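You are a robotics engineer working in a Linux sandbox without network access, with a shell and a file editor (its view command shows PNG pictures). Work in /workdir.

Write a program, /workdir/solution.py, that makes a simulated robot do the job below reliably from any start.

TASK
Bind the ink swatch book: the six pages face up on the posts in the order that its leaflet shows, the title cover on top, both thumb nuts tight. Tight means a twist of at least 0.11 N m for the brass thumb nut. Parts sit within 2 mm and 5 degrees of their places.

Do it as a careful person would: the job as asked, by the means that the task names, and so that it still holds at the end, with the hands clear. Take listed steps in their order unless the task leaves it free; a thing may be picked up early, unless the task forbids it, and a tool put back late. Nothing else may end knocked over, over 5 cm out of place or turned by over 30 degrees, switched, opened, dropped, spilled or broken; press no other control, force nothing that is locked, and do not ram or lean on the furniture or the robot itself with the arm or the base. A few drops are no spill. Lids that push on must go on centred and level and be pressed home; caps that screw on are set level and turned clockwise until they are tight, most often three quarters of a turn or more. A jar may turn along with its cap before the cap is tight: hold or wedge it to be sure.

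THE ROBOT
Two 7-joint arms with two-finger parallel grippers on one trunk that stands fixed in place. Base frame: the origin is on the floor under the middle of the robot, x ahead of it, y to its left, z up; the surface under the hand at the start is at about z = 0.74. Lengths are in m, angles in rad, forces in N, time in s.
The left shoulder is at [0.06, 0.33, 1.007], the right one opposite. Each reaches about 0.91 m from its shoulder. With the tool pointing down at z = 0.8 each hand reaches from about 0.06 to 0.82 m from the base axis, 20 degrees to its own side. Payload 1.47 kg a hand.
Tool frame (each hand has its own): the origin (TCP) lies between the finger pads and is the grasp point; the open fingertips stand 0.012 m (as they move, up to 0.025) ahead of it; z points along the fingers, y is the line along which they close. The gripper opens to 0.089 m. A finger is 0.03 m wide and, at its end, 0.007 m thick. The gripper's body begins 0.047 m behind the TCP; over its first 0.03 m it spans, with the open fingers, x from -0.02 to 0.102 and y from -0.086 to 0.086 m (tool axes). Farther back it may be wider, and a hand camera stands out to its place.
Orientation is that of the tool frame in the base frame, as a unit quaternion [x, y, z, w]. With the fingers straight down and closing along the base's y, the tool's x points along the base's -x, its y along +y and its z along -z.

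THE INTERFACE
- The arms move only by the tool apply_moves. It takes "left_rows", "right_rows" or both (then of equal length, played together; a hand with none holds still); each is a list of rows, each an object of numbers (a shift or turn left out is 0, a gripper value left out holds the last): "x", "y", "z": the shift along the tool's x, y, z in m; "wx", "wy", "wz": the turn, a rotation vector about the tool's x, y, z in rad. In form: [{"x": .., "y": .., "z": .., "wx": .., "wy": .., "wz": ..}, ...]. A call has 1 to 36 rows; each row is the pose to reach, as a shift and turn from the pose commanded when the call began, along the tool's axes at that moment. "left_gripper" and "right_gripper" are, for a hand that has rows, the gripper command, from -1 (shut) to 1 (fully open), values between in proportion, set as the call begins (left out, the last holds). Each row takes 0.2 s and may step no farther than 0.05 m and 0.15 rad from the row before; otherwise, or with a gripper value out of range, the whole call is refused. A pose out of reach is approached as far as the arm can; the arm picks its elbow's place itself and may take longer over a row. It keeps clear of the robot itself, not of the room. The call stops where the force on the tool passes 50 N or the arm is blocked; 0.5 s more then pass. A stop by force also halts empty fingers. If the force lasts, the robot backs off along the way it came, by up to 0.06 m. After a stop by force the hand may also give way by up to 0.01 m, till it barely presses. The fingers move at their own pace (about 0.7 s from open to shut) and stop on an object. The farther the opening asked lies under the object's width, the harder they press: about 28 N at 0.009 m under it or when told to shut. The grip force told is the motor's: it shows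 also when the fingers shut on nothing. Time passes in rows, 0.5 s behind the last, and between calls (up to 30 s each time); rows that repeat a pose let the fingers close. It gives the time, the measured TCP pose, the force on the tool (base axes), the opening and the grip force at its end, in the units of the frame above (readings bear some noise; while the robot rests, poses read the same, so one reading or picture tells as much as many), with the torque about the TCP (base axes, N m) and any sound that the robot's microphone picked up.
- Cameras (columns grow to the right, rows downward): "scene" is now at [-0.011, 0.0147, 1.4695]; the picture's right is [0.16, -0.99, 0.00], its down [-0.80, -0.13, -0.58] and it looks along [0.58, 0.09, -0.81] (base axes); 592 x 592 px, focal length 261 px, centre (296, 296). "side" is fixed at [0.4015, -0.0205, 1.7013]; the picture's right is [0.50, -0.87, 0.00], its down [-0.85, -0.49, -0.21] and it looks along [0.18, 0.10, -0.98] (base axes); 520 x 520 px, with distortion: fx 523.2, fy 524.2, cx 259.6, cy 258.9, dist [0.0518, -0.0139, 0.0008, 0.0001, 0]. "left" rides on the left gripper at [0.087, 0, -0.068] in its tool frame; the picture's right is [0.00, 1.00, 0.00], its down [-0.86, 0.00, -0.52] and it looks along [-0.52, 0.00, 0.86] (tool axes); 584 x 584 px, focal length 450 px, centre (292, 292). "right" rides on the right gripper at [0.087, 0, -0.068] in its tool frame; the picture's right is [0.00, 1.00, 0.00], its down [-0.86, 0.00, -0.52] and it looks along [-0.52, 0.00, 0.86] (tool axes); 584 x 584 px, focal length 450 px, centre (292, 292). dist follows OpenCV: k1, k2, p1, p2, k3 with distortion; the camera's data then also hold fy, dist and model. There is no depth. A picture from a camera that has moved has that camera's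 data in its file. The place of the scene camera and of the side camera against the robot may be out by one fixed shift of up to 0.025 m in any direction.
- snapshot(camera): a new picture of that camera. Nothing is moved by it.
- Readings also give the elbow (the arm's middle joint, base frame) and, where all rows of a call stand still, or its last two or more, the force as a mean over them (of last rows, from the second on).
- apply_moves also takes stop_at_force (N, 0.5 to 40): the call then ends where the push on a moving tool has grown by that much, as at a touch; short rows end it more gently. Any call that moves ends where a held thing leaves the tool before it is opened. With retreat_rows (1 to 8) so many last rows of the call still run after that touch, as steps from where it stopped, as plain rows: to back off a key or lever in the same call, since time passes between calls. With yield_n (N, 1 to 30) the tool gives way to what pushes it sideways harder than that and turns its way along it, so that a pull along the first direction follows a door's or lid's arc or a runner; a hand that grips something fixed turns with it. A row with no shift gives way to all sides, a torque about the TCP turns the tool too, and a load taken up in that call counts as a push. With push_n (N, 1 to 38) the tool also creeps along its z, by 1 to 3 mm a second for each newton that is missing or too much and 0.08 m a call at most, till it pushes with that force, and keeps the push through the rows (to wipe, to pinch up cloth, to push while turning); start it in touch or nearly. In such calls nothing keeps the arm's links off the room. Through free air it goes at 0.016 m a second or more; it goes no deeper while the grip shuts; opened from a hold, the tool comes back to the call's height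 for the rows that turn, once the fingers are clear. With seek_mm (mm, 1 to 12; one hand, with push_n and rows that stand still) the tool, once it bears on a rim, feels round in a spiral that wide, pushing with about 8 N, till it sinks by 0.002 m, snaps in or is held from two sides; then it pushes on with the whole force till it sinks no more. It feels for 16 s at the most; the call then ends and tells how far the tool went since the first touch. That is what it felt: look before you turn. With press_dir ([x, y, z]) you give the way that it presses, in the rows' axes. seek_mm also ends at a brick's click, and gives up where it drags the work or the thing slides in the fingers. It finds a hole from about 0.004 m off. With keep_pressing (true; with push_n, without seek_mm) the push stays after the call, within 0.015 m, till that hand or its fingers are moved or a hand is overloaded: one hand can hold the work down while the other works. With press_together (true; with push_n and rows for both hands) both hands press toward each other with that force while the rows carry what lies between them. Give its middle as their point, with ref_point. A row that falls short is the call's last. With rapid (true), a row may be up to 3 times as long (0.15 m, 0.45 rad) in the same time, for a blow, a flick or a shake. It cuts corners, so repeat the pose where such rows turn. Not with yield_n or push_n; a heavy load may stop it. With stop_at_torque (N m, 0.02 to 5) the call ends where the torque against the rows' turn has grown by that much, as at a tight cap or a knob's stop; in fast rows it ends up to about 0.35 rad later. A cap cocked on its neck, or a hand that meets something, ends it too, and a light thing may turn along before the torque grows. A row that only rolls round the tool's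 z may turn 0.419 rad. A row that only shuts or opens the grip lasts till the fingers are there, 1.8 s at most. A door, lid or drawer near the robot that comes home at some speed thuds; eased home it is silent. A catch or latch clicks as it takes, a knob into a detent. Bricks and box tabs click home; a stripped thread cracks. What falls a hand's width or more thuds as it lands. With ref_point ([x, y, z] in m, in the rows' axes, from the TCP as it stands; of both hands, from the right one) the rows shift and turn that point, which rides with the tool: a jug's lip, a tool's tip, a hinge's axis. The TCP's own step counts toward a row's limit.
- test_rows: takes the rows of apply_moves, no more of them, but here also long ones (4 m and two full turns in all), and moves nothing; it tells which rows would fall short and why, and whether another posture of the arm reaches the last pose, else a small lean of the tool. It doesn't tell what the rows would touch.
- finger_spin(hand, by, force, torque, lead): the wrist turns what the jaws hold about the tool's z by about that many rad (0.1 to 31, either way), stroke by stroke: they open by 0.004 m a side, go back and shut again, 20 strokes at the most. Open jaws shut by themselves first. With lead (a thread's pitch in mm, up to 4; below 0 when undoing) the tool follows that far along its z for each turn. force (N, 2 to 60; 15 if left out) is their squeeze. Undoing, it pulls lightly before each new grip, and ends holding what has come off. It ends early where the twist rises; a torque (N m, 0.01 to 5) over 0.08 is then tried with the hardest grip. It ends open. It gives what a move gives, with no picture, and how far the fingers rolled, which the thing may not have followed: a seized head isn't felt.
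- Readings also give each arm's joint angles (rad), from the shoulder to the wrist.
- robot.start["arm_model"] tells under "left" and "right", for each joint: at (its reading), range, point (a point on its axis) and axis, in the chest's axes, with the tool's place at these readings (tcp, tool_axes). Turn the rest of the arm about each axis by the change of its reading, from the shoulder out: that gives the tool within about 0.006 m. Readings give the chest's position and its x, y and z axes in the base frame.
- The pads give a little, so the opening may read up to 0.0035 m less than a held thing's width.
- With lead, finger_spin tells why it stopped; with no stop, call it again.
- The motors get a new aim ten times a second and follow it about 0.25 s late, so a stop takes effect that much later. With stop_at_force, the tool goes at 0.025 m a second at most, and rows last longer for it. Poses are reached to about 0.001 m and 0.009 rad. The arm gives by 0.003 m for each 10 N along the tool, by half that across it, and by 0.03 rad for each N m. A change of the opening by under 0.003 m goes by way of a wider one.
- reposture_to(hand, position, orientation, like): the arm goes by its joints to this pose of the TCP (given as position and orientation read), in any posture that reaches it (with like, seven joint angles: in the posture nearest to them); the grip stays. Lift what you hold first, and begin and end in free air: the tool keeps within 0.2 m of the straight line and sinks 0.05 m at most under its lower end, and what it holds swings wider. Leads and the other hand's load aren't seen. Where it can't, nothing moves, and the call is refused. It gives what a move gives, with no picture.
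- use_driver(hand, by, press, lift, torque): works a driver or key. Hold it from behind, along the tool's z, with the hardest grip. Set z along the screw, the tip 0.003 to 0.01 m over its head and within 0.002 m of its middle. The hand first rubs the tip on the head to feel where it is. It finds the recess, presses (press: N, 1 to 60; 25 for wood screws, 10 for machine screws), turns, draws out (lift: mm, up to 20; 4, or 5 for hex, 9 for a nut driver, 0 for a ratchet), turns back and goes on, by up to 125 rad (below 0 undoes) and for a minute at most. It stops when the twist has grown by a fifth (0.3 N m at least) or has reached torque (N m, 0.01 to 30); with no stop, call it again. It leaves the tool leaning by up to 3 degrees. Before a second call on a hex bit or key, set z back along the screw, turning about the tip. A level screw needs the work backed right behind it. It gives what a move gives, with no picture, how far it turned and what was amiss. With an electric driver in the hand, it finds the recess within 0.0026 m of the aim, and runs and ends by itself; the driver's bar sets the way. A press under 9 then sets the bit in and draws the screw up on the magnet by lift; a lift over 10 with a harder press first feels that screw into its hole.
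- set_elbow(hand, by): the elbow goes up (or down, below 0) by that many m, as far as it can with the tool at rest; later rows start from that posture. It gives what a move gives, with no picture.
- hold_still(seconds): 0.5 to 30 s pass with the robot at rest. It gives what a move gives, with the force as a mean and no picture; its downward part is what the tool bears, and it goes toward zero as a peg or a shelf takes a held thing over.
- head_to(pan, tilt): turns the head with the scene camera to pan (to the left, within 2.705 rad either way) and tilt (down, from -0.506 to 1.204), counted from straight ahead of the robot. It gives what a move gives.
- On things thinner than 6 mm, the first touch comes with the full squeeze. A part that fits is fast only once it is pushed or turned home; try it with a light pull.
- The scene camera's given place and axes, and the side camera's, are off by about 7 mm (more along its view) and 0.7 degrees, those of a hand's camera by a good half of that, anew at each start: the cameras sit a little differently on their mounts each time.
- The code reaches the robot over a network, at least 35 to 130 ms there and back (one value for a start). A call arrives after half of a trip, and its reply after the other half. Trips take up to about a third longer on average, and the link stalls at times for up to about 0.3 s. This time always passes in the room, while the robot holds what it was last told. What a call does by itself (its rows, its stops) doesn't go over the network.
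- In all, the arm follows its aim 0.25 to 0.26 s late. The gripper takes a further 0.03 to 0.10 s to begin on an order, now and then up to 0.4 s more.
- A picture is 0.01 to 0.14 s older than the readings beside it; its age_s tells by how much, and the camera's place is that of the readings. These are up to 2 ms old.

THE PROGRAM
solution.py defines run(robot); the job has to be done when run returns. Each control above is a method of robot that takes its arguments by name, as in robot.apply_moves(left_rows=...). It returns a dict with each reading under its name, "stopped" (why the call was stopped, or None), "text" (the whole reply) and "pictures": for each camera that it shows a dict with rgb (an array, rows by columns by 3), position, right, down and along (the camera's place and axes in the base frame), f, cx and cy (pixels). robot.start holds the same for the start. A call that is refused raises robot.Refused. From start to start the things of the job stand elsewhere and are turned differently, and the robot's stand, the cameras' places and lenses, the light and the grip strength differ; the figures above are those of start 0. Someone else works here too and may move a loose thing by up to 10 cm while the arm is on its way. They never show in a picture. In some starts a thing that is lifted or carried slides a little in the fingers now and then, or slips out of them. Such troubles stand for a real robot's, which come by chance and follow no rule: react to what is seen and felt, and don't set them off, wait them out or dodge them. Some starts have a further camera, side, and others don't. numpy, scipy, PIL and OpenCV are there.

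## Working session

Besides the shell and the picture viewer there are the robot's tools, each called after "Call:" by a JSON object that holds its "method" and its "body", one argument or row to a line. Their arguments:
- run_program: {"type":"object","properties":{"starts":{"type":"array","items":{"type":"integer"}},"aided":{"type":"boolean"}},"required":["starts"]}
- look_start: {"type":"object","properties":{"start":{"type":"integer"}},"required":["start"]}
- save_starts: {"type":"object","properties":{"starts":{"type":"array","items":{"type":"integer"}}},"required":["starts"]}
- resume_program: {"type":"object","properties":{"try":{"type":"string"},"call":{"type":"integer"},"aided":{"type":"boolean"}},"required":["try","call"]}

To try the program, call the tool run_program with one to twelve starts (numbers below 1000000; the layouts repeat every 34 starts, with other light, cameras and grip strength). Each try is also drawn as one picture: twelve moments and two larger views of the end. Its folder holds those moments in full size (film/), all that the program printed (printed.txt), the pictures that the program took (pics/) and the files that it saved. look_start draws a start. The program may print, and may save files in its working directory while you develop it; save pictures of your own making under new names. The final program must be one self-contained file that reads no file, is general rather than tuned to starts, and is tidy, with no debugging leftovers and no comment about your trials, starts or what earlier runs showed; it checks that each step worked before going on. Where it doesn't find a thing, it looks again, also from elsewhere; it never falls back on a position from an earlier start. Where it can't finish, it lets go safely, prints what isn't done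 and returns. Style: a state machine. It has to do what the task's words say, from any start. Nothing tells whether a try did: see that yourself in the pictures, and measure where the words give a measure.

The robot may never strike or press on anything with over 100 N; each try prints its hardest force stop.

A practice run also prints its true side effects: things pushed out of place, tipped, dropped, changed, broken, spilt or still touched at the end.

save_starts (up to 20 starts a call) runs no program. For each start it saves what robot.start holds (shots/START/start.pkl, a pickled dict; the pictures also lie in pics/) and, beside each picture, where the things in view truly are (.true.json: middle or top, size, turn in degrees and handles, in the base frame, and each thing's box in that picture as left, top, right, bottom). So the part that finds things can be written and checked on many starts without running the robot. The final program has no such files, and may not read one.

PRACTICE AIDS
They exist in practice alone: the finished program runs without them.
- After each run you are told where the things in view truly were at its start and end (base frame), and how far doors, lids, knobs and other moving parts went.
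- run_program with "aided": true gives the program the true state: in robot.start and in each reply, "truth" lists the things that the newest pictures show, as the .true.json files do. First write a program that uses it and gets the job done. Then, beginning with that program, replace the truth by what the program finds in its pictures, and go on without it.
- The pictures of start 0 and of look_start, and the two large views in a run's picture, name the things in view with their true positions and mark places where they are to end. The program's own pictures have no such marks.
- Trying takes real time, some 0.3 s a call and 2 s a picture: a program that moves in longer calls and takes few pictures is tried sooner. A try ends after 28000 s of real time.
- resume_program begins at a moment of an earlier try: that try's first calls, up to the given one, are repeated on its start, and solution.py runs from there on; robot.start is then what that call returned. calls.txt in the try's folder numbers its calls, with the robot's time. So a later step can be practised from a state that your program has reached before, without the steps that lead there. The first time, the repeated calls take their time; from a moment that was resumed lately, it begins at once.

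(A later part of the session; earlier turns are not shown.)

View /workdir/dev/m1.png

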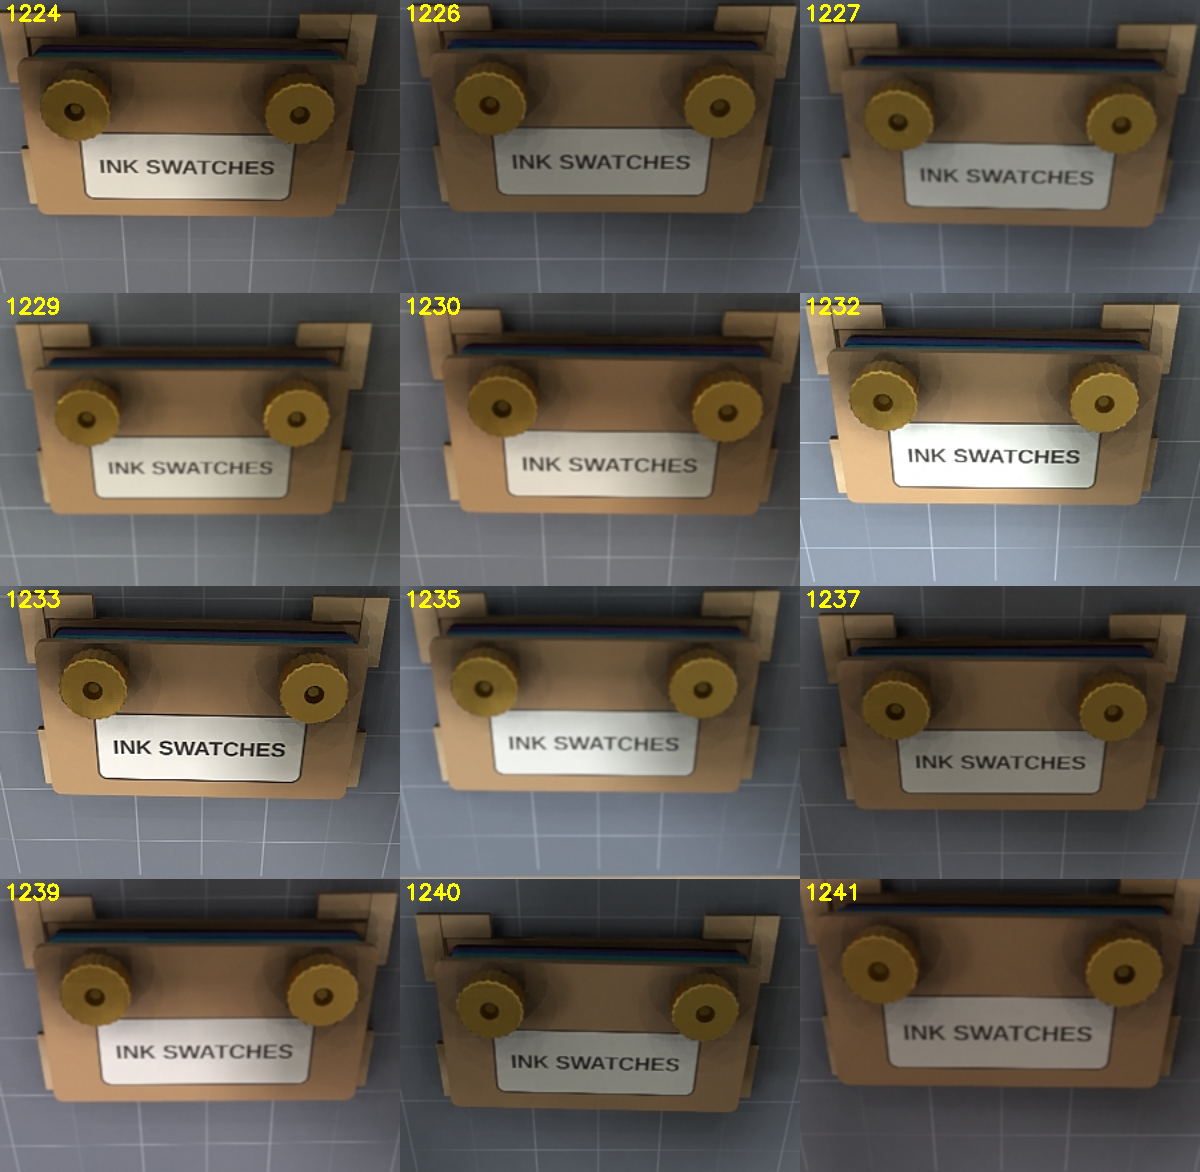

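View /workdir/dev/m2.png

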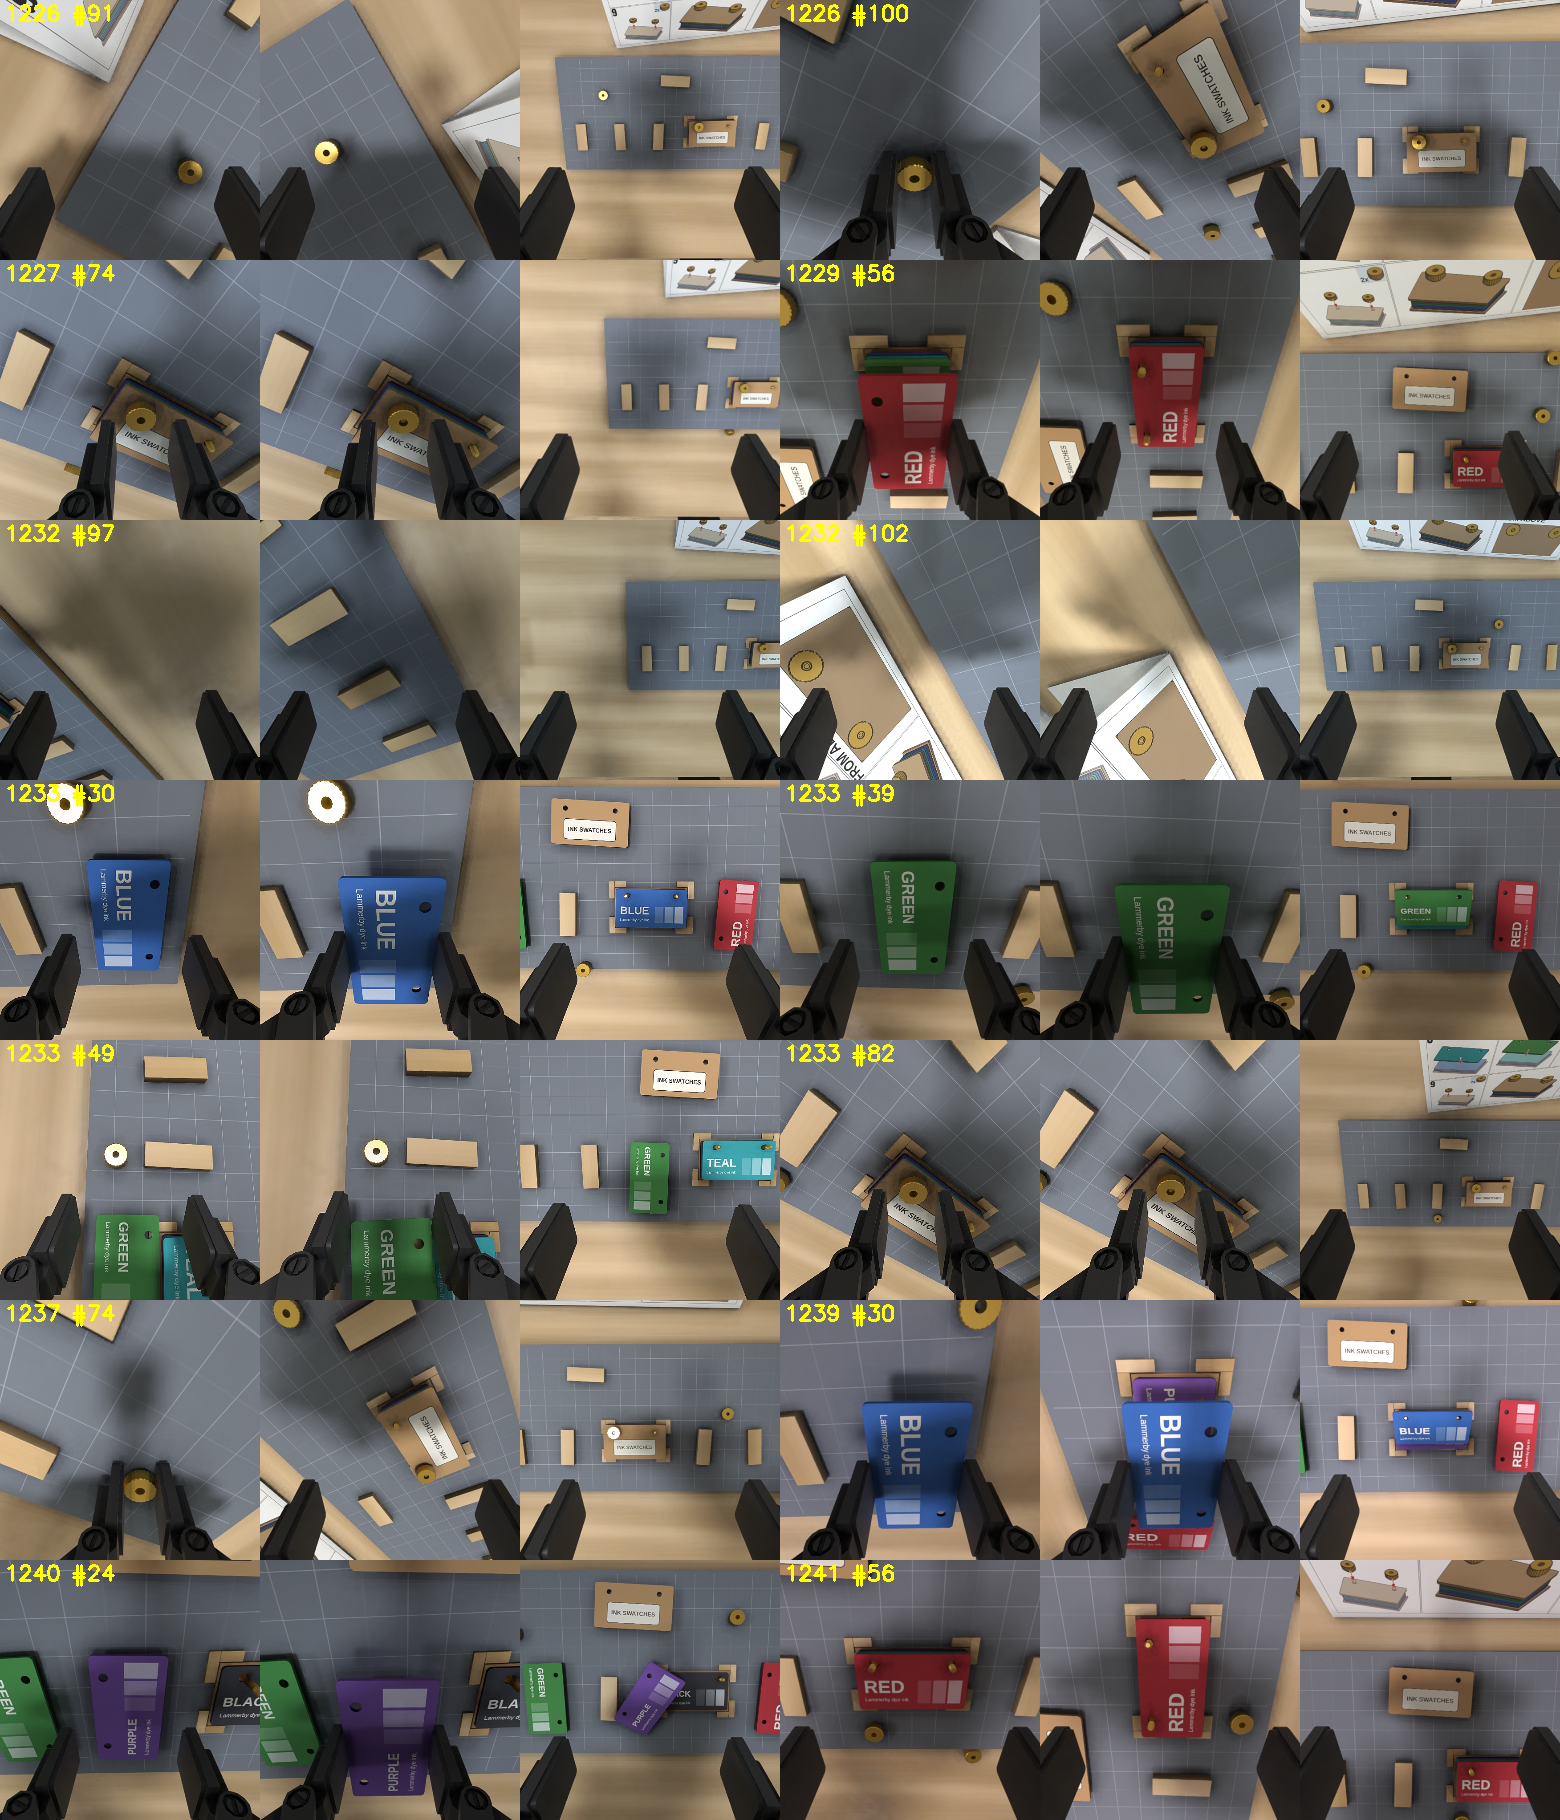

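```bash
cd /workdir; cat > dev/strip.py <<'E'
import sys,glob,cv2,numpy as np
d,a,b,out=sys.argv[1],int(sys.argv[2]),int(sys.argv[3]),sys.argv[4]
fs=sorted(glob.glob(f'/workdir/runs/{d}/pics/*_left.png')+glob.glob(f'/workdir/runs/{d}/pics/*_right.png'), key=lambda f:int(f.split('/')[-1].split('_')[0]))
fs=[f for f in fs if not f.split('/')[-1].startswith('000')]
t=[]
for i in range(a,min(b,len(fs))):
    im=cv2.resize(cv2.imread(fs[i]),(170,170)); cv2.putText(im,f"{i}{fs[i].split('_')[-1][0]}",(3,16),0,0.55,(0,255,255),2); t.append(im)
while len(t)%10: t.append(t[0]*0)
cv2.imwrite(out,np.vstack([np.hstack(t[i:i+10]) for i in range(0,len(t),10)]))
E
python3 dev/strip.py 029_start1230 50 120 dev/m3.png; python3 dev/strip.py 029_start1232 50 124 dev/m4.png
for d in runs/028_start* runs/029_start*; do echo $d $(ls $d/pics/*_left.png $d/pics/*_right.png | wc -l) $(wc -l < $d/calls.txt); done
```

```text
runs/028_start1123 113 426
runs/028_start1126 100 351
runs/028_start1129 103 470
runs/028_start1132 105 422
runs/028_start1134 101 389
runs/028_start1136 128 433
runs/028_start1140 114 454
runs/028_start1143 90 340
runs/028_start1145 109 430
runs/028_start1148 108 429
runs/028_start1151 110 425
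runs/028_start1153 112 407
runs/029_start1224 89 364
runs/029_start1226 119 435
runs/029_start1227 95 378
runs/029_start1229 98 390
runs/029_start1230 122 468
runs/029_start1232 126 457
runs/029_start1233 103 440
runs/029_start1235 96 384
runs/029_start1237 97 389
runs/029_start1239 88 367
runs/029_start1240 95 384
runs/029_start1241 96 357
```

View /workdir/dev/m3.png

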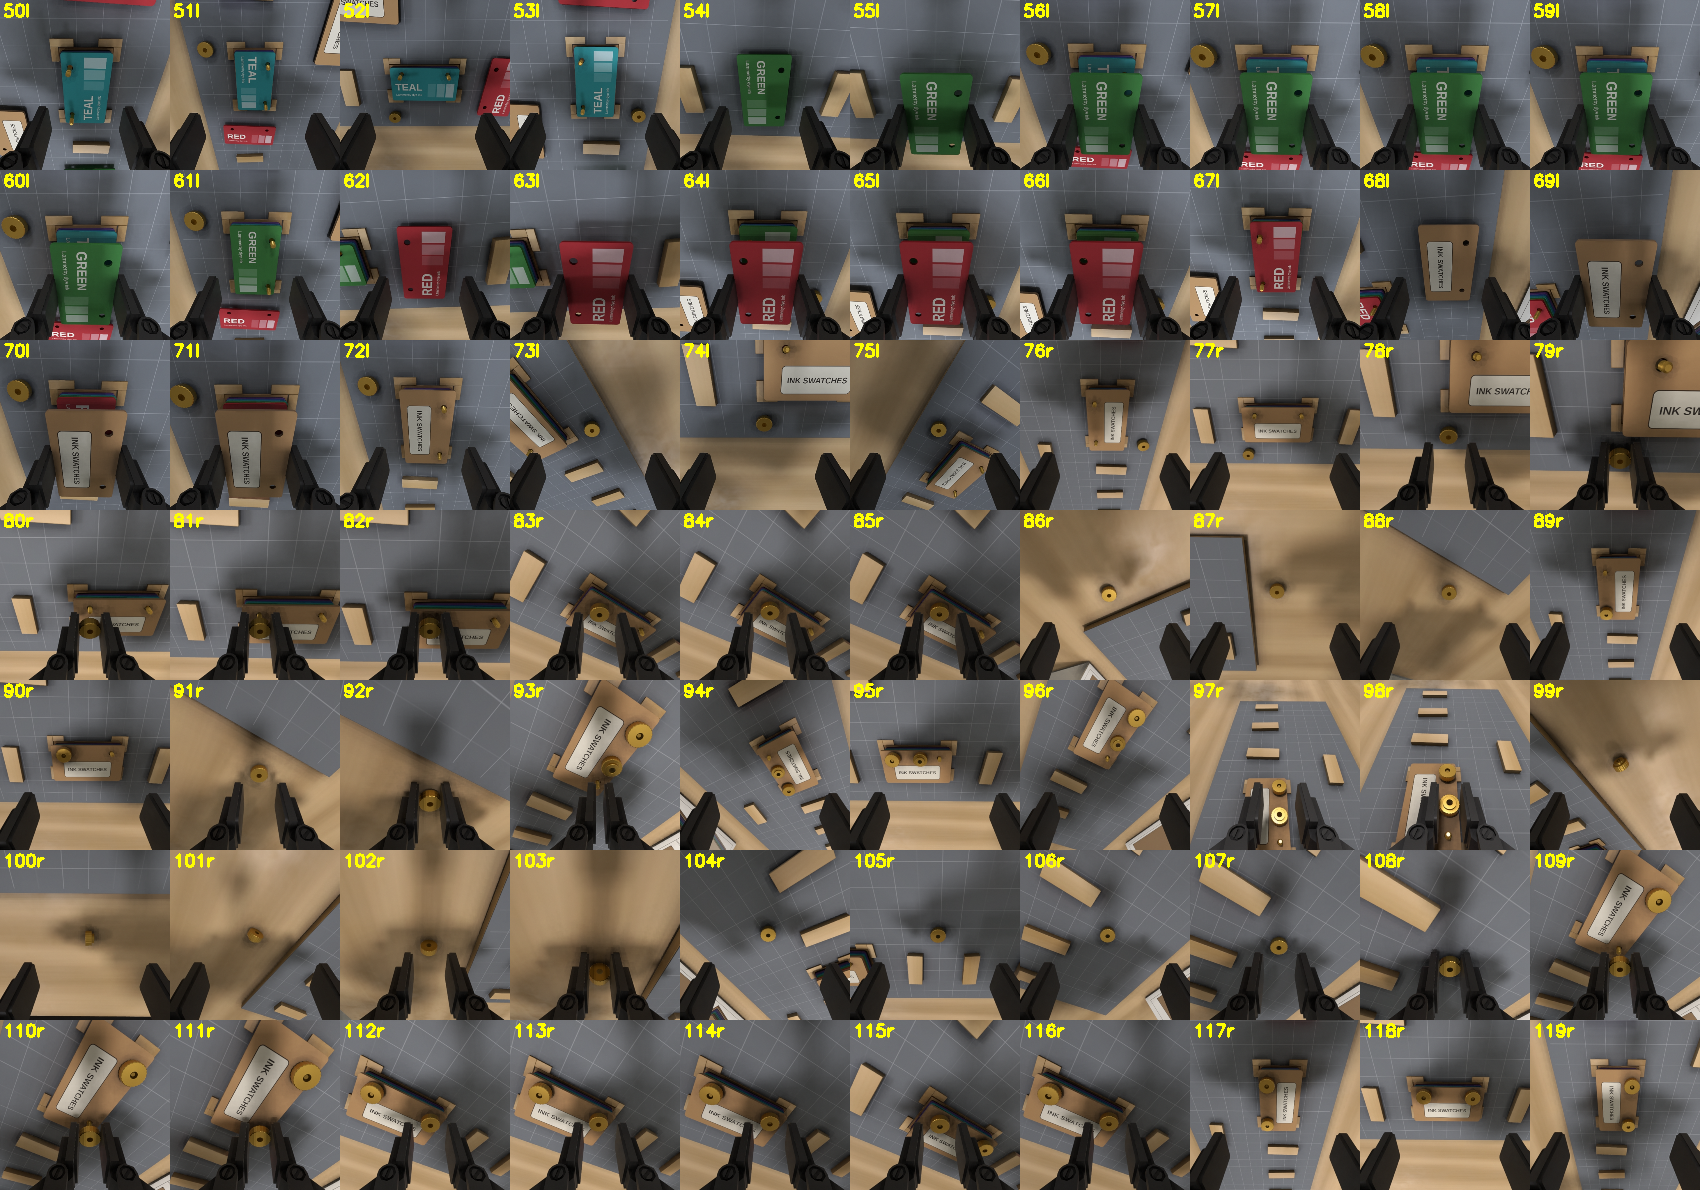

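View /workdir/dev/m4.png

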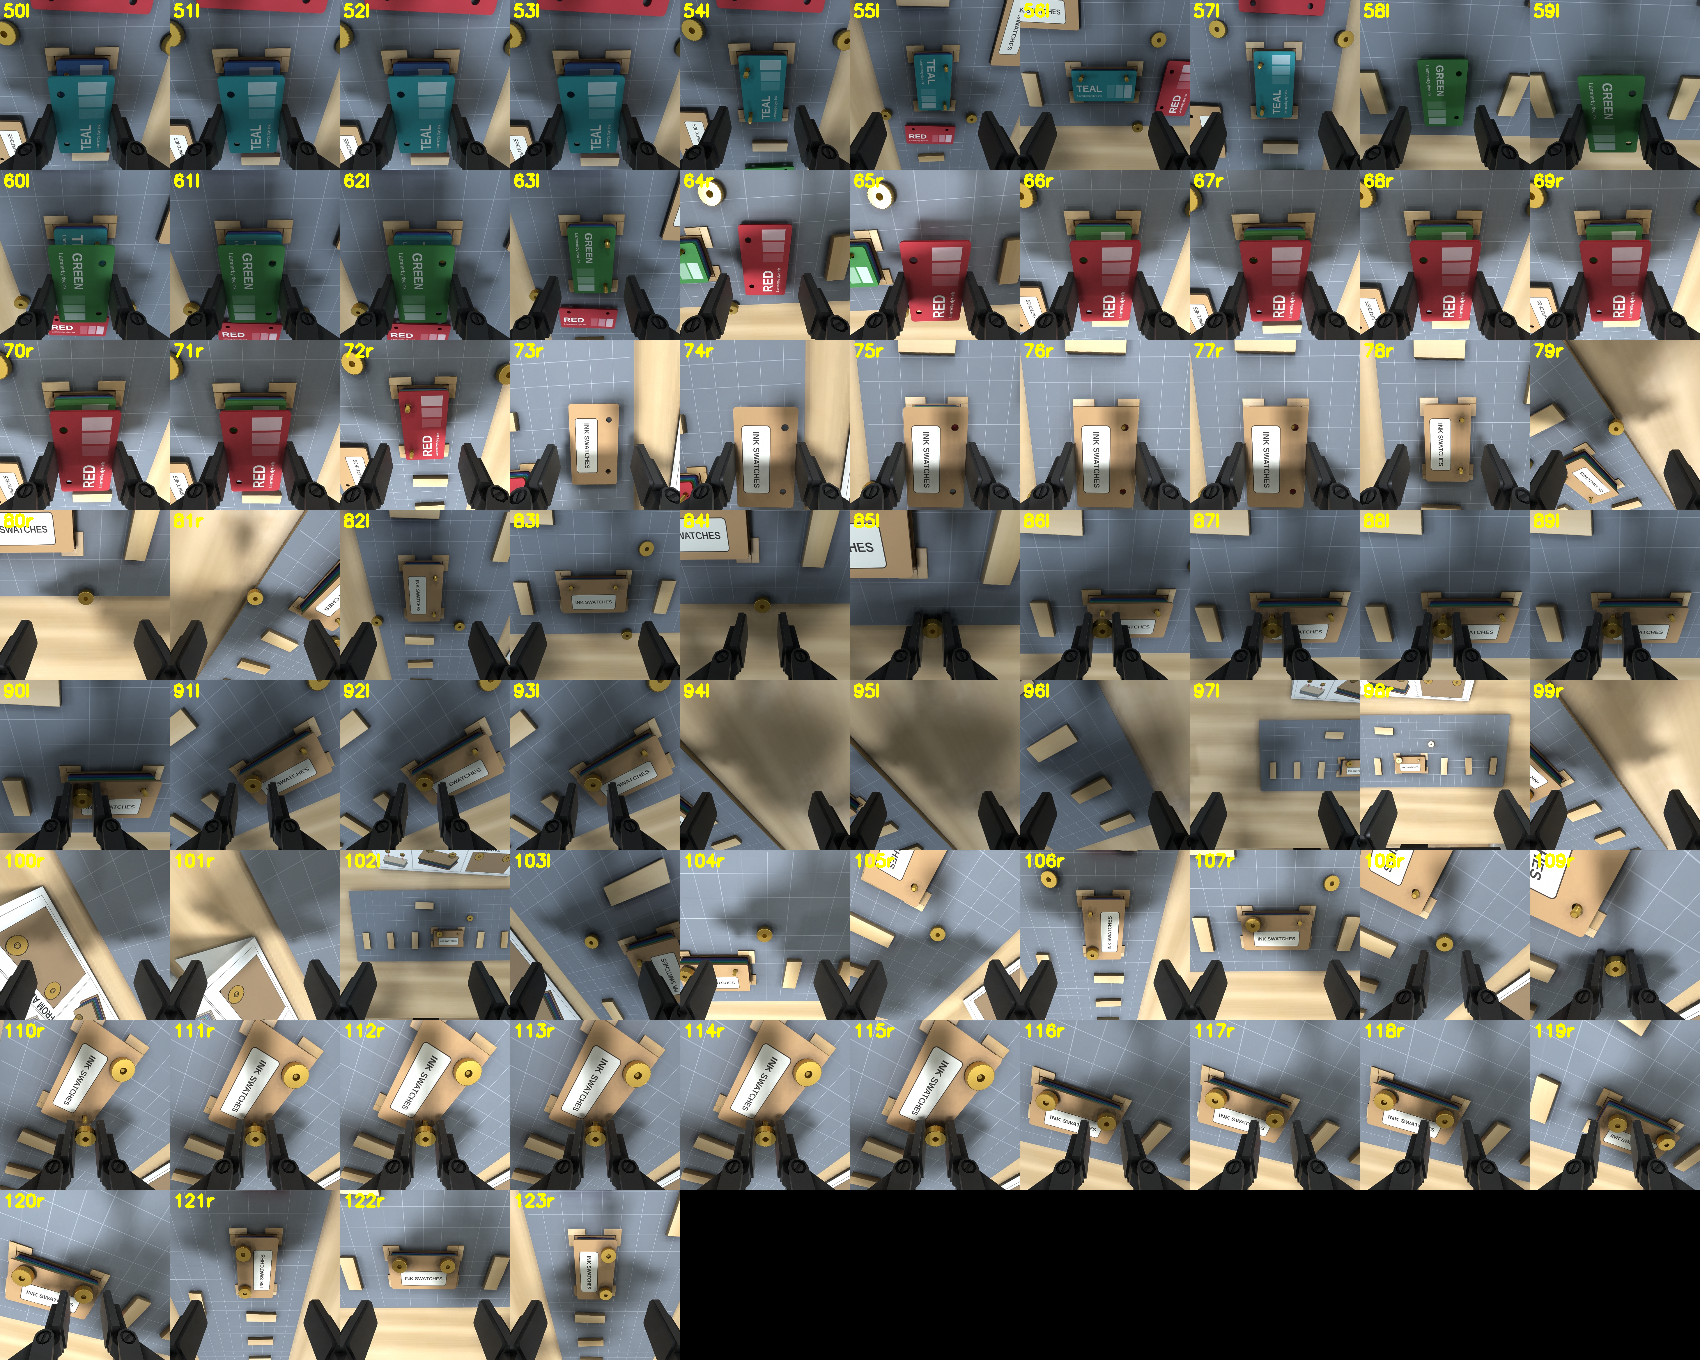

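```bash
cd /workdir; sed -n 30,75p runs/029_start1224/calls.txt | cut -c1-220; ls runs/029_start1224; ls runs/029_start1224/pics | head -20; cat runs/029_start1224/pics/$(ls runs/029_start1224/pics | grep json | sed -n 30p)
```

```text
30 60.0 s apply_moves
31 60.0 s snapshot
32 61.9 s reposture_to
33 62.9 s apply_moves
34 62.9 s snapshot
35 74.2 s reposture_to
36 75.1 s apply_moves
37 75.2 s snapshot
38 78.4 s apply_moves
39 78.4 s snapshot
40 80.7 s apply_moves
41 80.8 s snapshot
42 81.8 s apply_moves
43 84.3 s apply_moves
44 85.3 s apply_moves
45 86.2 s apply_moves
46 86.3 s snapshot
47 90.1 s apply_moves
48 90.2 s snapshot
49 91.2 s apply_moves
50 91.2 s snapshot
51 95.6 s apply_moves
52 96.5 s apply_moves
53 97.7 s apply_moves
54 97.7 s snapshot
55 99.0 s apply_moves
56 102.2 s reposture_to
57 103.2 s apply_moves
58 105.7 s apply_moves
59 105.8 s snapshot
60 106.8 s apply_moves
61 109.3 s apply_moves
62 110.3 s apply_moves
63 111.2 s apply_moves
64 111.3 s snapshot
65 114.9 s apply_moves
66 114.9 s snapshot
67 115.9 s apply_moves
68 116.0 s snapshot
69 120.2 s apply_moves
70 121.1 s apply_moves
71 122.1 s apply_moves
72 122.1 s snapshot
73 125.5 s apply_moves
74 127.4 s apply_moves
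75 127.5 s snapshot
calls.txt
film
film.png
pics
printed.txt
solution.py
000_left.json
000_left.png
000_right.json
000_right.png
000_scene.json
000_scene.png
000_side.json
000_side.png
004_left.json
004_left.png
005_right.json
005_right.png
009_left.json
009_left.png
012_left.json
012_left.png
014_left.json
014_left.png
017_left.json
017_left.png
{"position": [0.6007, -0.0164, 0.8705], "right": [-0.9999, 0.0003, 0.0131], "down": [0.007, 0.8585, 0.5128], "along": [-0.0111, 0.5129, -0.8584], "f": 449.9, "cx": 292.0, "cy": 292.0, "age_s": 0.034}
```

```bash
cd /workdir; sed -n 1,400p src/h_binder.py
```

```text
# ---------------------------------------------------------------- the job
State = enum.Enum("State", """
    STAND_BY SURVEY READ_LEAFLET CALIBRATE_HAND CHOOSE
    FIND_SHEET PICK_SHEET PUSH_SHEET THREAD_SHEET BACK_OFF LAY_SHEET_DOWN CHECK_SHEET PRESS_SHEET FIND_POSTS
    FIND_NUT PICK_NUT LAY_NUT_DOWN SET_NUT SPIN_NUT TIGHTEN
    INSPECT RECOVER GIVE_UP CLEAR""")
MOST_TRIES = 20                            # of one state for one part
HOVER = 0.035
TOUCH = 3.5                                # N, the push at which a careful move ends
PUSH = 8.0                                 # N, the most with which a sheet is pushed along
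THREADING_ASIDE = np.vstack([np.zeros((2, 3)), 0.0012 * ring(4)])       # where to aim, try by try
SQUEEZE = 0.012                            # how much less than a thing's width the fingers are told to close to
Strokes = collections.namedtuple("Strokes", "count angle step torque")  # step is a row's turn; the torque ends them
RUNNING = Strokes(6, STROKE, 0.13, NUT_TORQUE)
WRINGING = Strokes(12, 0.55, 0.017, 2 * NUT_TORQUE)


class Binder(Worker):
    """The state machine. Each state is the method of its name, and returns the state that follows."""

    def __init__(self, robot):
        super().__init__(robot)
        self.order = None                  # the names of the sheets, from the bottom up
        self.calibrated = []
        self.seated = [False, False]       # for each post, whether its nut has been run down
        self.tight = [False, False]
        self.job = None                    # the name of the sheet, or the index of the post, that is being worked on
        self.nut = None                    # the loose nut that is meant for that post
        self.grip = None                   # the pose of the held thing in the tool frame
        self.width = None
        self.rest_pitch = None             # the tool's pitch at which the held nut is to be laid down
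        self.posts_seen_by = None
        self.failed = []                   # tool poses of grasps that did not hold
        self.pushed = []                   # pushes that the sheet has had where it lies
        self.tries = collections.Counter()         # of each state for each job
        self.lately = collections.Counter()        # of each state since the part was chosen or last picked up
        self.trouble = None

    def run(self):
        state = State.STAND_BY
        while state:
            state = self.step(state)

    def step(self, state):
        self.tries[state, self.job] += 1
        self.lately[state] += 1
        if self.tries[state, self.job] > MOST_TRIES * (3 if state in (State.CHOOSE, State.RECOVER) else 1):
            self.trouble = f"{state.name} was tried too often" + (f" (last: {self.trouble})" if self.trouble else "")
            state = State.GIVE_UP
        try:
            return getattr(self, state.name.lower())()
        except Exception as trouble:       # a Trouble, a refused call or a failed fit: the hand is made safe alike
            self.trouble = trouble
            return {State.GIVE_UP: State.CLEAR, State.CLEAR: None}.get(state, State.RECOVER)

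    def start_afresh(self):
        self.failed, self.pushed = [], []
        self.lately.clear()

    # ------------------------------------------------------------ getting to know the table
    def stand_by(self):
        for hand, spot in zip(self.rig.hands, OVERVIEW_SPOTS):
            if not hand.reposture(overview_pose(*spot)):
                raise Trouble("an arm does not get over the table")
        return State.SURVEY

    def survey(self):
        scene, views, covers = self.scene, [], []
        for view in self.overviews():
            views.append(view)
            sheets = self.sheets_in(view)
            scene.sheets.update(sheets)
            if sheets:
                covers += filter(None, [find_cover(view, level(view.on_level(view.centre, cover_level(sheets))), 0.75)])
            if len(views) > 1 and covers and len(scene.sheets) > len(INKS):
                break
        if not covers or len(scene.sheets) < 3:
            raise Trouble("the kit is not to be seen")
        scene.set_board(max(covers, key=lambda cover: cover.support))
        scene.leaflet_foot = leaflet_foot(views, scene.board)
        for hand in self.hands:
            hand.parking.p[1] = scene.board.p[1] + hand.side * (BOARD_SIZE[0] / 2 + 0.05)
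        for view in views:
            self.note_nuts(view)
        return State.CHOOSE

    def read_leaflet(self):
        plane = self.scene.leaflet(LEAFLET_LEAN) @ Pose([0, 0.18, 0])
        for yaw, hand in itertools.product((30, 50, 15), self.hands):
            R = downward(hand.side * yaw * DEG, 15 * DEG, hand.side * 30 * DEG)
            pose = aim(plane.place([0, 0.045, 0]), 0.58, R)
            if self.scene.effort(hand, pose) < math.inf:
                self.use(hand)
                self.go(pose, MAX_OPENING)
                inks = read_leaflet(hand.look(), plane)
                if inks:
                    self.order = inks + [TITLE]
                    return State.CHOOSE
        raise Trouble("the leaflet can't be read")

    def calibrate_hand(self):
        scene = self.scene
        self.use(next(hand for hand in self.hands if hand not in self.calibrated))
        sheets = self.calibrate()
        guess = sheets and level([*scene.cover.pose.p[:2], cover_level(sheets)], scene.cover.pose.yaw)
        cover = guess and self.measure_cover(guess, ON_A_LEVEL)
        if not cover:
            raise Trouble("the camera can't be calibrated")
        shift = scene.cover.pose.p - cover.pose.p if self.calibrated else np.zeros(3)
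        if not self.calibrated:
            scene.set_board(cover)
        self.hand.shift_frame(shift)
        for name, sheet in sheets.items():
            scene.sheets[name] = Sheet(name, sheet.pose.shifted(shift))
        self.calibrated.append(self.hand)
        for sheet in scene.sheets.values():
            scene.put_riser_under(sheet)
        return State.CHOOSE

    def choose(self):
        scene = self.scene
        self.start_afresh()
        if self.order is None:
            return State.READ_LEAFLET
        if len(self.calibrated) < len(self.hands):
            return State.CALIBRATE_HAND
        if len(scene.bound) < len(self.order):
            self.job = self.order[len(scene.bound)]
            return State.PICK_SHEET if self.job in scene.sheets else State.FIND_SHEET
        if not all(self.seated):
            self.job = self.seated.index(False)
            return State.SPIN_NUT if scene.on_post[self.job] else State.FIND_NUT
        if not all(self.tight):
            self.job = self.tight.index(False)
            return State.TIGHTEN
        return State.INSPECT

    # ------------------------------------------------------------ the sheets
    def find_sheet(self):
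        scene = self.scene
        last = scene.sheets.pop(self.job, None)
        near = (last or scene.cover).pose.p
        views = itertools.chain(self.looks_at(near, 0.27, [(180, -25)]),
                                self.looks_at(near, 0.22, [(90, -25), (270, -25)]), self.overviews(near))
        for view in views:
            scene.sheets.update(self.sheets_in(view, self.job))
            sheet = scene.sheets.get(self.job)
            if sheet:
                if last is None or gap(sheet.pose, last.pose) > 0.015:
                    self.failed, self.pushed = [], []
                return State.CHECK_SHEET if scene.threaded(sheet) else State.PICK_SHEET
        raise Trouble(f"the {self.job} sheet is not to be seen")

    def pick_sheet(self):
        scene, name = self.scene, self.job
        daring = self.lately[State.PUSH_SHEET] > 2
        grasp = plan_sheet_grasp(scene, scene.sheets[name], self.hands, self.failed, daring)
        if grasp is None or len(self.failed) > 1:
            self.trouble = f"the {name} sheet can't be grasped where it lies"
            return State.PUSH_SHEET if self.lately[State.FIND_SHEET] else State.FIND_SHEET
        self.use(grasp.hand)
        hand = self.hand
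        self.go(grasp.pose.raised(HOVER), grasp.opening)
        view = hand.look()
        sheet = refit_sheet(name, scene.sheets[name].pose, [view], 0.55 if self.lately[State.FIND_SHEET] == 0 else 0.3)
        if sheet is None or sheet.read_name(view) not in (name, None):
            self.failed.append(grasp.pose)
            return State.FIND_SHEET
        scene.sheets[name] = sheet
        if not self.tries[State.FIND_SHEET, name]:
            scene.put_riser_under(sheet)
        first, grasp = grasp, plan_sheet_grasp(scene, sheet, [hand], self.failed, daring, grasp.pose)
        if grasp is None or gap(grasp.pose, first.pose) > 0.02:
            return State.PICK_SHEET
        if not self.close_on(grasp):
            return State.FIND_SHEET
        self.grip = hand.pose.inverse() @ scene.sheets.pop(name).pose
        self.failed.append(grasp.pose)
        hand.travel(hand.pose.raised(0.03))
        self.see_held_sheet()
        self.start_afresh()
        return State.THREAD_SHEET

    def push_sheet(self):
        """Push a sheet that has fallen badly to where it can be grasped."""
        self.failed = []
        least = min(0.012 * (self.lately[State.PUSH_SHEET] - 3), 0.04)
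        push = plan_push(self.scene, self.scene.sheets[self.job], self.hands, self.pushed, least)
        if push is None:
            return State.FIND_SHEET
        self.pushed.append(push)
        self.use(push.hand)
        hand = self.hand
        self.go(push.pose.raised(HOVER), 0.0)
        hand.lower(push.pose.raised(-0.003 * push.touch), TOUCH, 0.008)
        if hand.pose.p[2] < push.pose.p[2] + 0.002:
            start = hand.pose.raised(-0.0008 * push.touch)
            hand.move(start, start.shifted(push.shift), step=0.004, stop_at_force=PUSH)
            hand.move(hand.pose.shifted(0.4 * (start.p - hand.pose.p)), step=0.004, stop_at_force=PUSH)
        hand.travel(hand.pose.raised(HOVER))
        return State.FIND_SHEET

    def close_on(self, grasp):
        """Go down to a grasp and close the fingers. Returns whether they hold a thing of the right width."""
        hand = self.hand
        opening = grasp.opening if abs(grasp.opening - hand.opening) > 0.003 else None
        hand.travel(grasp.pose.raised(HOVER / 2), opening=opening)
        hand.lower(grasp.pose.raised(-0.006 * grasp.touch), TOUCH, 0.008)
        if hand.pose.p[2] < grasp.pose.p[2] + 0.004:
            hand.set_opening(grasp.width - SQUEEZE)
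            if hand.holds(grasp.width):
                self.width = grasp.width
                return True
            hand.set_opening(grasp.opening)
        self.failed.append(grasp.pose)
        hand.travel(hand.pose.raised(HOVER))
        return False

    def see_held_sheet(self):
        """Take a picture and bring the grip up to date. Returns the sheet's pose."""
        view = self.hand.look()
        guesses = [view.tool @ self.grip @ level([x, 0, 0], yaw)
                   for x in (0, -0.01, 0.01) for yaw in (0, -0.2, 0.2, -0.35, 0.35)]
        fits = (refit_sheet(self.job, guess, [view], 0.3) for guess in guesses)
        sheet = next(filter(None, fits), None) if self.hand.holds(self.width) else None
        if sheet is None:
            raise Trouble(f"the {self.job} sheet is not seen in the hand")
        self.grip = view.tool.inverse() @ sheet.pose
        return sheet.pose

    def sheet_load(self):
        x, y, z = sheet_size(self.job)
        return self.grip.place(grid(np.linspace(-x / 2, x / 2, 5), [-y / 2, y / 2], [-z]))

    def thread_sheet(self):
        scene, hand, name = self.scene, self.hand, self.job
        holes = HOLES - UP * sheet_size(name)[2]
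        posts = np.array([scene.post(0), scene.post(1)])
        aside = THREADING_ASIDE[self.lately[State.BACK_OFF] % len(THREADING_ASIDE)]
        for over in (TRAVEL_GAP, 0.003, 0.003, 0.003, 0.003):
            seat = threading_pose(scene, hand, name, self.grip, self.width)[1]
            if seat is None:
                return State.LAY_SHEET_DOWN
            above = seat.raised(scene.post_top + over - (seat @ self.grip).place(holes)[:, 2].min())
            self.go(above.shifted(aside), load=self.sheet_load())
            miss = self.see_held_sheet().place(holes) - posts - aside
            if over < TRAVEL_GAP and np.linalg.norm(miss[:, :2], axis=1).max() < 0.0008:
                break
        seat = threading_pose(scene, hand, name, self.grip, self.width)[1] or seat
        stopped = hand.lower(seat.shifted(aside), TOUCH, 0.02)
        if not hand.holds(self.width):
            raise Trouble(stopped)
        if stopped and (hand.pose @ self.grip).place(holes)[:, 2].max() > scene.post_top - 0.003:
            return State.BACK_OFF
        self.let_go()
        return State.CHECK_SHEET

    def back_off(self):
        """Lift a sheet whose holes have missed the posts."""
        self.hand.travel(self.hand.pose.raised(TRAVEL_GAP))
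        self.see_held_sheet()
        return State.THREAD_SHEET if self.lately[State.BACK_OFF] < len(THREADING_ASIDE) else State.LAY_SHEET_DOWN

    def let_go(self):
        """Open the fingers, note where the held thing now is, and rise."""
        hand = self.hand
        self.note_held_thing()
        hand.set_opening(self.width + SQUEEZE)
        hand.travel(hand.pose.raised(HOVER))

    def note_held_thing(self):
        """Hand the held thing back to the scene, at the place under the hand."""
        pose, self.grip = self.hand.pose @ self.grip, None
        if self.job in self.order:
            fall = self.scene.heights(pose.p) - sheet_size(self.job)[2]
            self.scene.sheets[self.job] = Sheet(self.job, pose.raised(-fall))
        else:
            self.nut = Nut(pose.raised(NUT_FOOT - self.scene.heights(pose.p)))
            self.scene.nuts.append(self.nut)

    def lay_sheet_down(self):
        pose = sheet_rest_pose(self.scene, self.hand, self.job, self.grip, self.width)
        if pose is None:
            pose = self.hand.pose.raised(-self.scene.heights(self.hand.pose.place(self.sheet_load())).min())
        self.go(pose.raised(0.015), load=self.sheet_load())
        self.hand.lower(pose, TOUCH)
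        self.let_go()
        return State.FIND_POSTS if self.lately[State.BACK_OFF] > 1 else State.FIND_SHEET

    def check_sheet(self):
        """Make sure that the right sheet lies flat on the stack, with the posts through its holes."""
        scene, name = self.scene, self.job
        seat, presses = scene.seat(name), self.lately[State.PRESS_SHEET]
        here = [self.hand.look()] if np.linalg.norm(self.hand.pose.p - seat.p) < 0.09 else []
        views = itertools.chain(here, self.looks_at(seat.p, 0.17, [(90, -10), (270, -10)]))
        fits = ((refit_sheet(name, guess, [view]), view) for view in views for guess in (seat, scene.sheets[name].pose))
        clear = ((sheet, view) for sheet, view in fits
                 if sheet and sheet.support > CLEARLY_SEEN and sheet.read_name(view) in (name, None))
        sheet, view = next(clear, (None, None))
        if sheet is None or not scene.threaded(sheet):
            return State.FIND_SHEET
        scene.sheets[name] = sheet
        high = (sheet.pose.place(HOLES) - seat.place(HOLES))[:, 2].max()
        if high > (0.005 if presses else 0.0022) or sheet.pose.tilt > 2.5 * DEG:
            return State.PRESS_SHEET if presses < 2 + self.lately[State.PUSH_SHEET] else State.PICK_SHEET
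        posts = refit_cover(scene.cover.pose, [view], SHIFTED, scene.stack + sheet.size[2])
        doubt = posts.support < 0.65 or gap(posts.pose, scene.cover.pose) > 0.003 or self.lately[State.BACK_OFF] > 1
        if doubt and not self.lately[State.FIND_POSTS]:
            return State.FIND_POSTS
        scene.bound.append(scene.sheets.pop(name).name)
        return State.CHOOSE

    def find_posts(self):
        """Measure anew where the posts stand, since the board may have been shifted."""
        scene = self.scene
        threaded = scene.threaded(scene.sheets[self.job])
        cover = self.measure_cover(scene.cover.pose, SHIFTED, scene.stack + threaded * sheet_size(self.job)[2])
        if cover is None:
            raise Trouble("the posts are not to be seen")
        scene.cover = cover
        return State.CHECK_SHEET if threaded else State.FIND_SHEET

    def press_sheet(self):
        """Push a sheet that hangs on the posts down with the shut fingers, between the posts."""
        scene = self.scene
        spot = scene.seat(self.job).place(HOLES.mean(axis=0) * 0.8)
        options = [(0.6 * rank + abs(pitch) / 20, hand, downward(scene.cover.pose.yaw + yaw * DEG, pitch * DEG))
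                   for (rank, hand), yaw, pitch in itertools.product(enumerate(self.hands), (90, 270), (0, -10, -20))]

        def assess(hand, R):
            pose = Pose(spot - R[:, 2] * tip_reach(0), R)
            return scene.effort(hand, pose), (hand, pose)
        hand, pose = cheapest(options, assess)
        self.use(hand)
        self.go(pose.raised(POST_HEIGHT + 0.005), 0.0)
        hand.lower(pose.raised(-0.002), 6)
        hand.travel(pose.raised(POST_HEIGHT + 0.07))
        return State.CHECK_SHEET

    # ------------------------------------------------------------ the nuts
    def find_nut(self):
        scene = self.scene
        searches = itertools.chain(self.looks_at(self.nut.pose.p, 0.3, [(180, -25)]) if self.nut else [],
                                   self.overviews(self.nut and self.nut.pose.p))
        while True:
            tip = scene.post(self.job)
            for guess in sorted(scene.nuts, key=lambda nut: (nut is not self.nut, np.linalg.norm(nut.pose.p - tip))):
                nut = self.measure_loose_nut(guess.pose.p)
                scene.nuts.remove(guess)
                post = nut and scene.post_under(nut)
                if post is not None:
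                    scene.on_post[post], self.nut = scene.on_post[post] or nut, None
                    return State.CHOOSE
                if nut:
                    same = scene.nuts_near(nut.pose.p, 1.3 * NUT_RADIUS)
                    scene.nuts = [nut] + [other for other in scene.nuts if other not in same]
                    self.nut = nut
                    return State.PICK_NUT
                if guess is self.nut:
                    break
            view = next(searches, None)
            if view is None:
                raise Trouble("no loose nut is to be seen")
            self.note_nuts(view)

    def pick_nut(self):
        scene, nut = self.scene, self.nut
        grasp = (plan_nut_grasp(scene, nut, self.hands, self.job, self.failed)
                 or plan_nut_rescue(scene, nut, self.hands, self.failed))
        if grasp is None:
            self.trouble = "a nut can't be grasped where it lies"
            self.nut = next((other for other in scene.nuts if other is not nut), nut)
            return State.FIND_NUT
        self.use(grasp.hand)
        hand = self.hand
        if self.tries[State.PICK_NUT, self.job] == 1 or self.posts_seen_by is not hand:
            scene.cover = self.measure_cover(scene.cover.pose, HARDLY_MOVED, scene.stack) or scene.cover
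            self.posts_seen_by = hand
        self.go(grasp.pose.raised(HOVER), grasp.opening)
        view = hand.look()
        seen = best_nut([nut.pose], [view], (0.005, 0.005, 0.00003, 0.002, 0.002, 0.002))
        if seen.support < 0.5 / (1 + len(self.failed)):
            self.failed.append(grasp.pose)
            return State.FIND_NUT
        if not self.close_on(grasp._replace(pose=grasp.pose.shifted(seen.pose.p - nut.pose.p))):
            self.note_nuts(view, 1.3 * NUT_RADIUS)
            return State.FIND_NUT
        view = hand.look()
        held = best_nut([seen.pose], [view], (0.002, 0.002, 0.00003, 0.002, 0.002, 0.002))
        self.grip = view.tool.inverse() @ (held if held.support > 0.5 else seen).pose
        self.rest_pitch = grasp.then
        scene.nuts.remove(nut)
        hand.travel(hand.pose.raised(0.03))
        if not hand.holds(self.width):
            raise Trouble("the nut has slipped out of the fingers")
        self.lately.clear()
        return State.SET_NUT if grasp.then is None else State.LAY_NUT_DOWN
```

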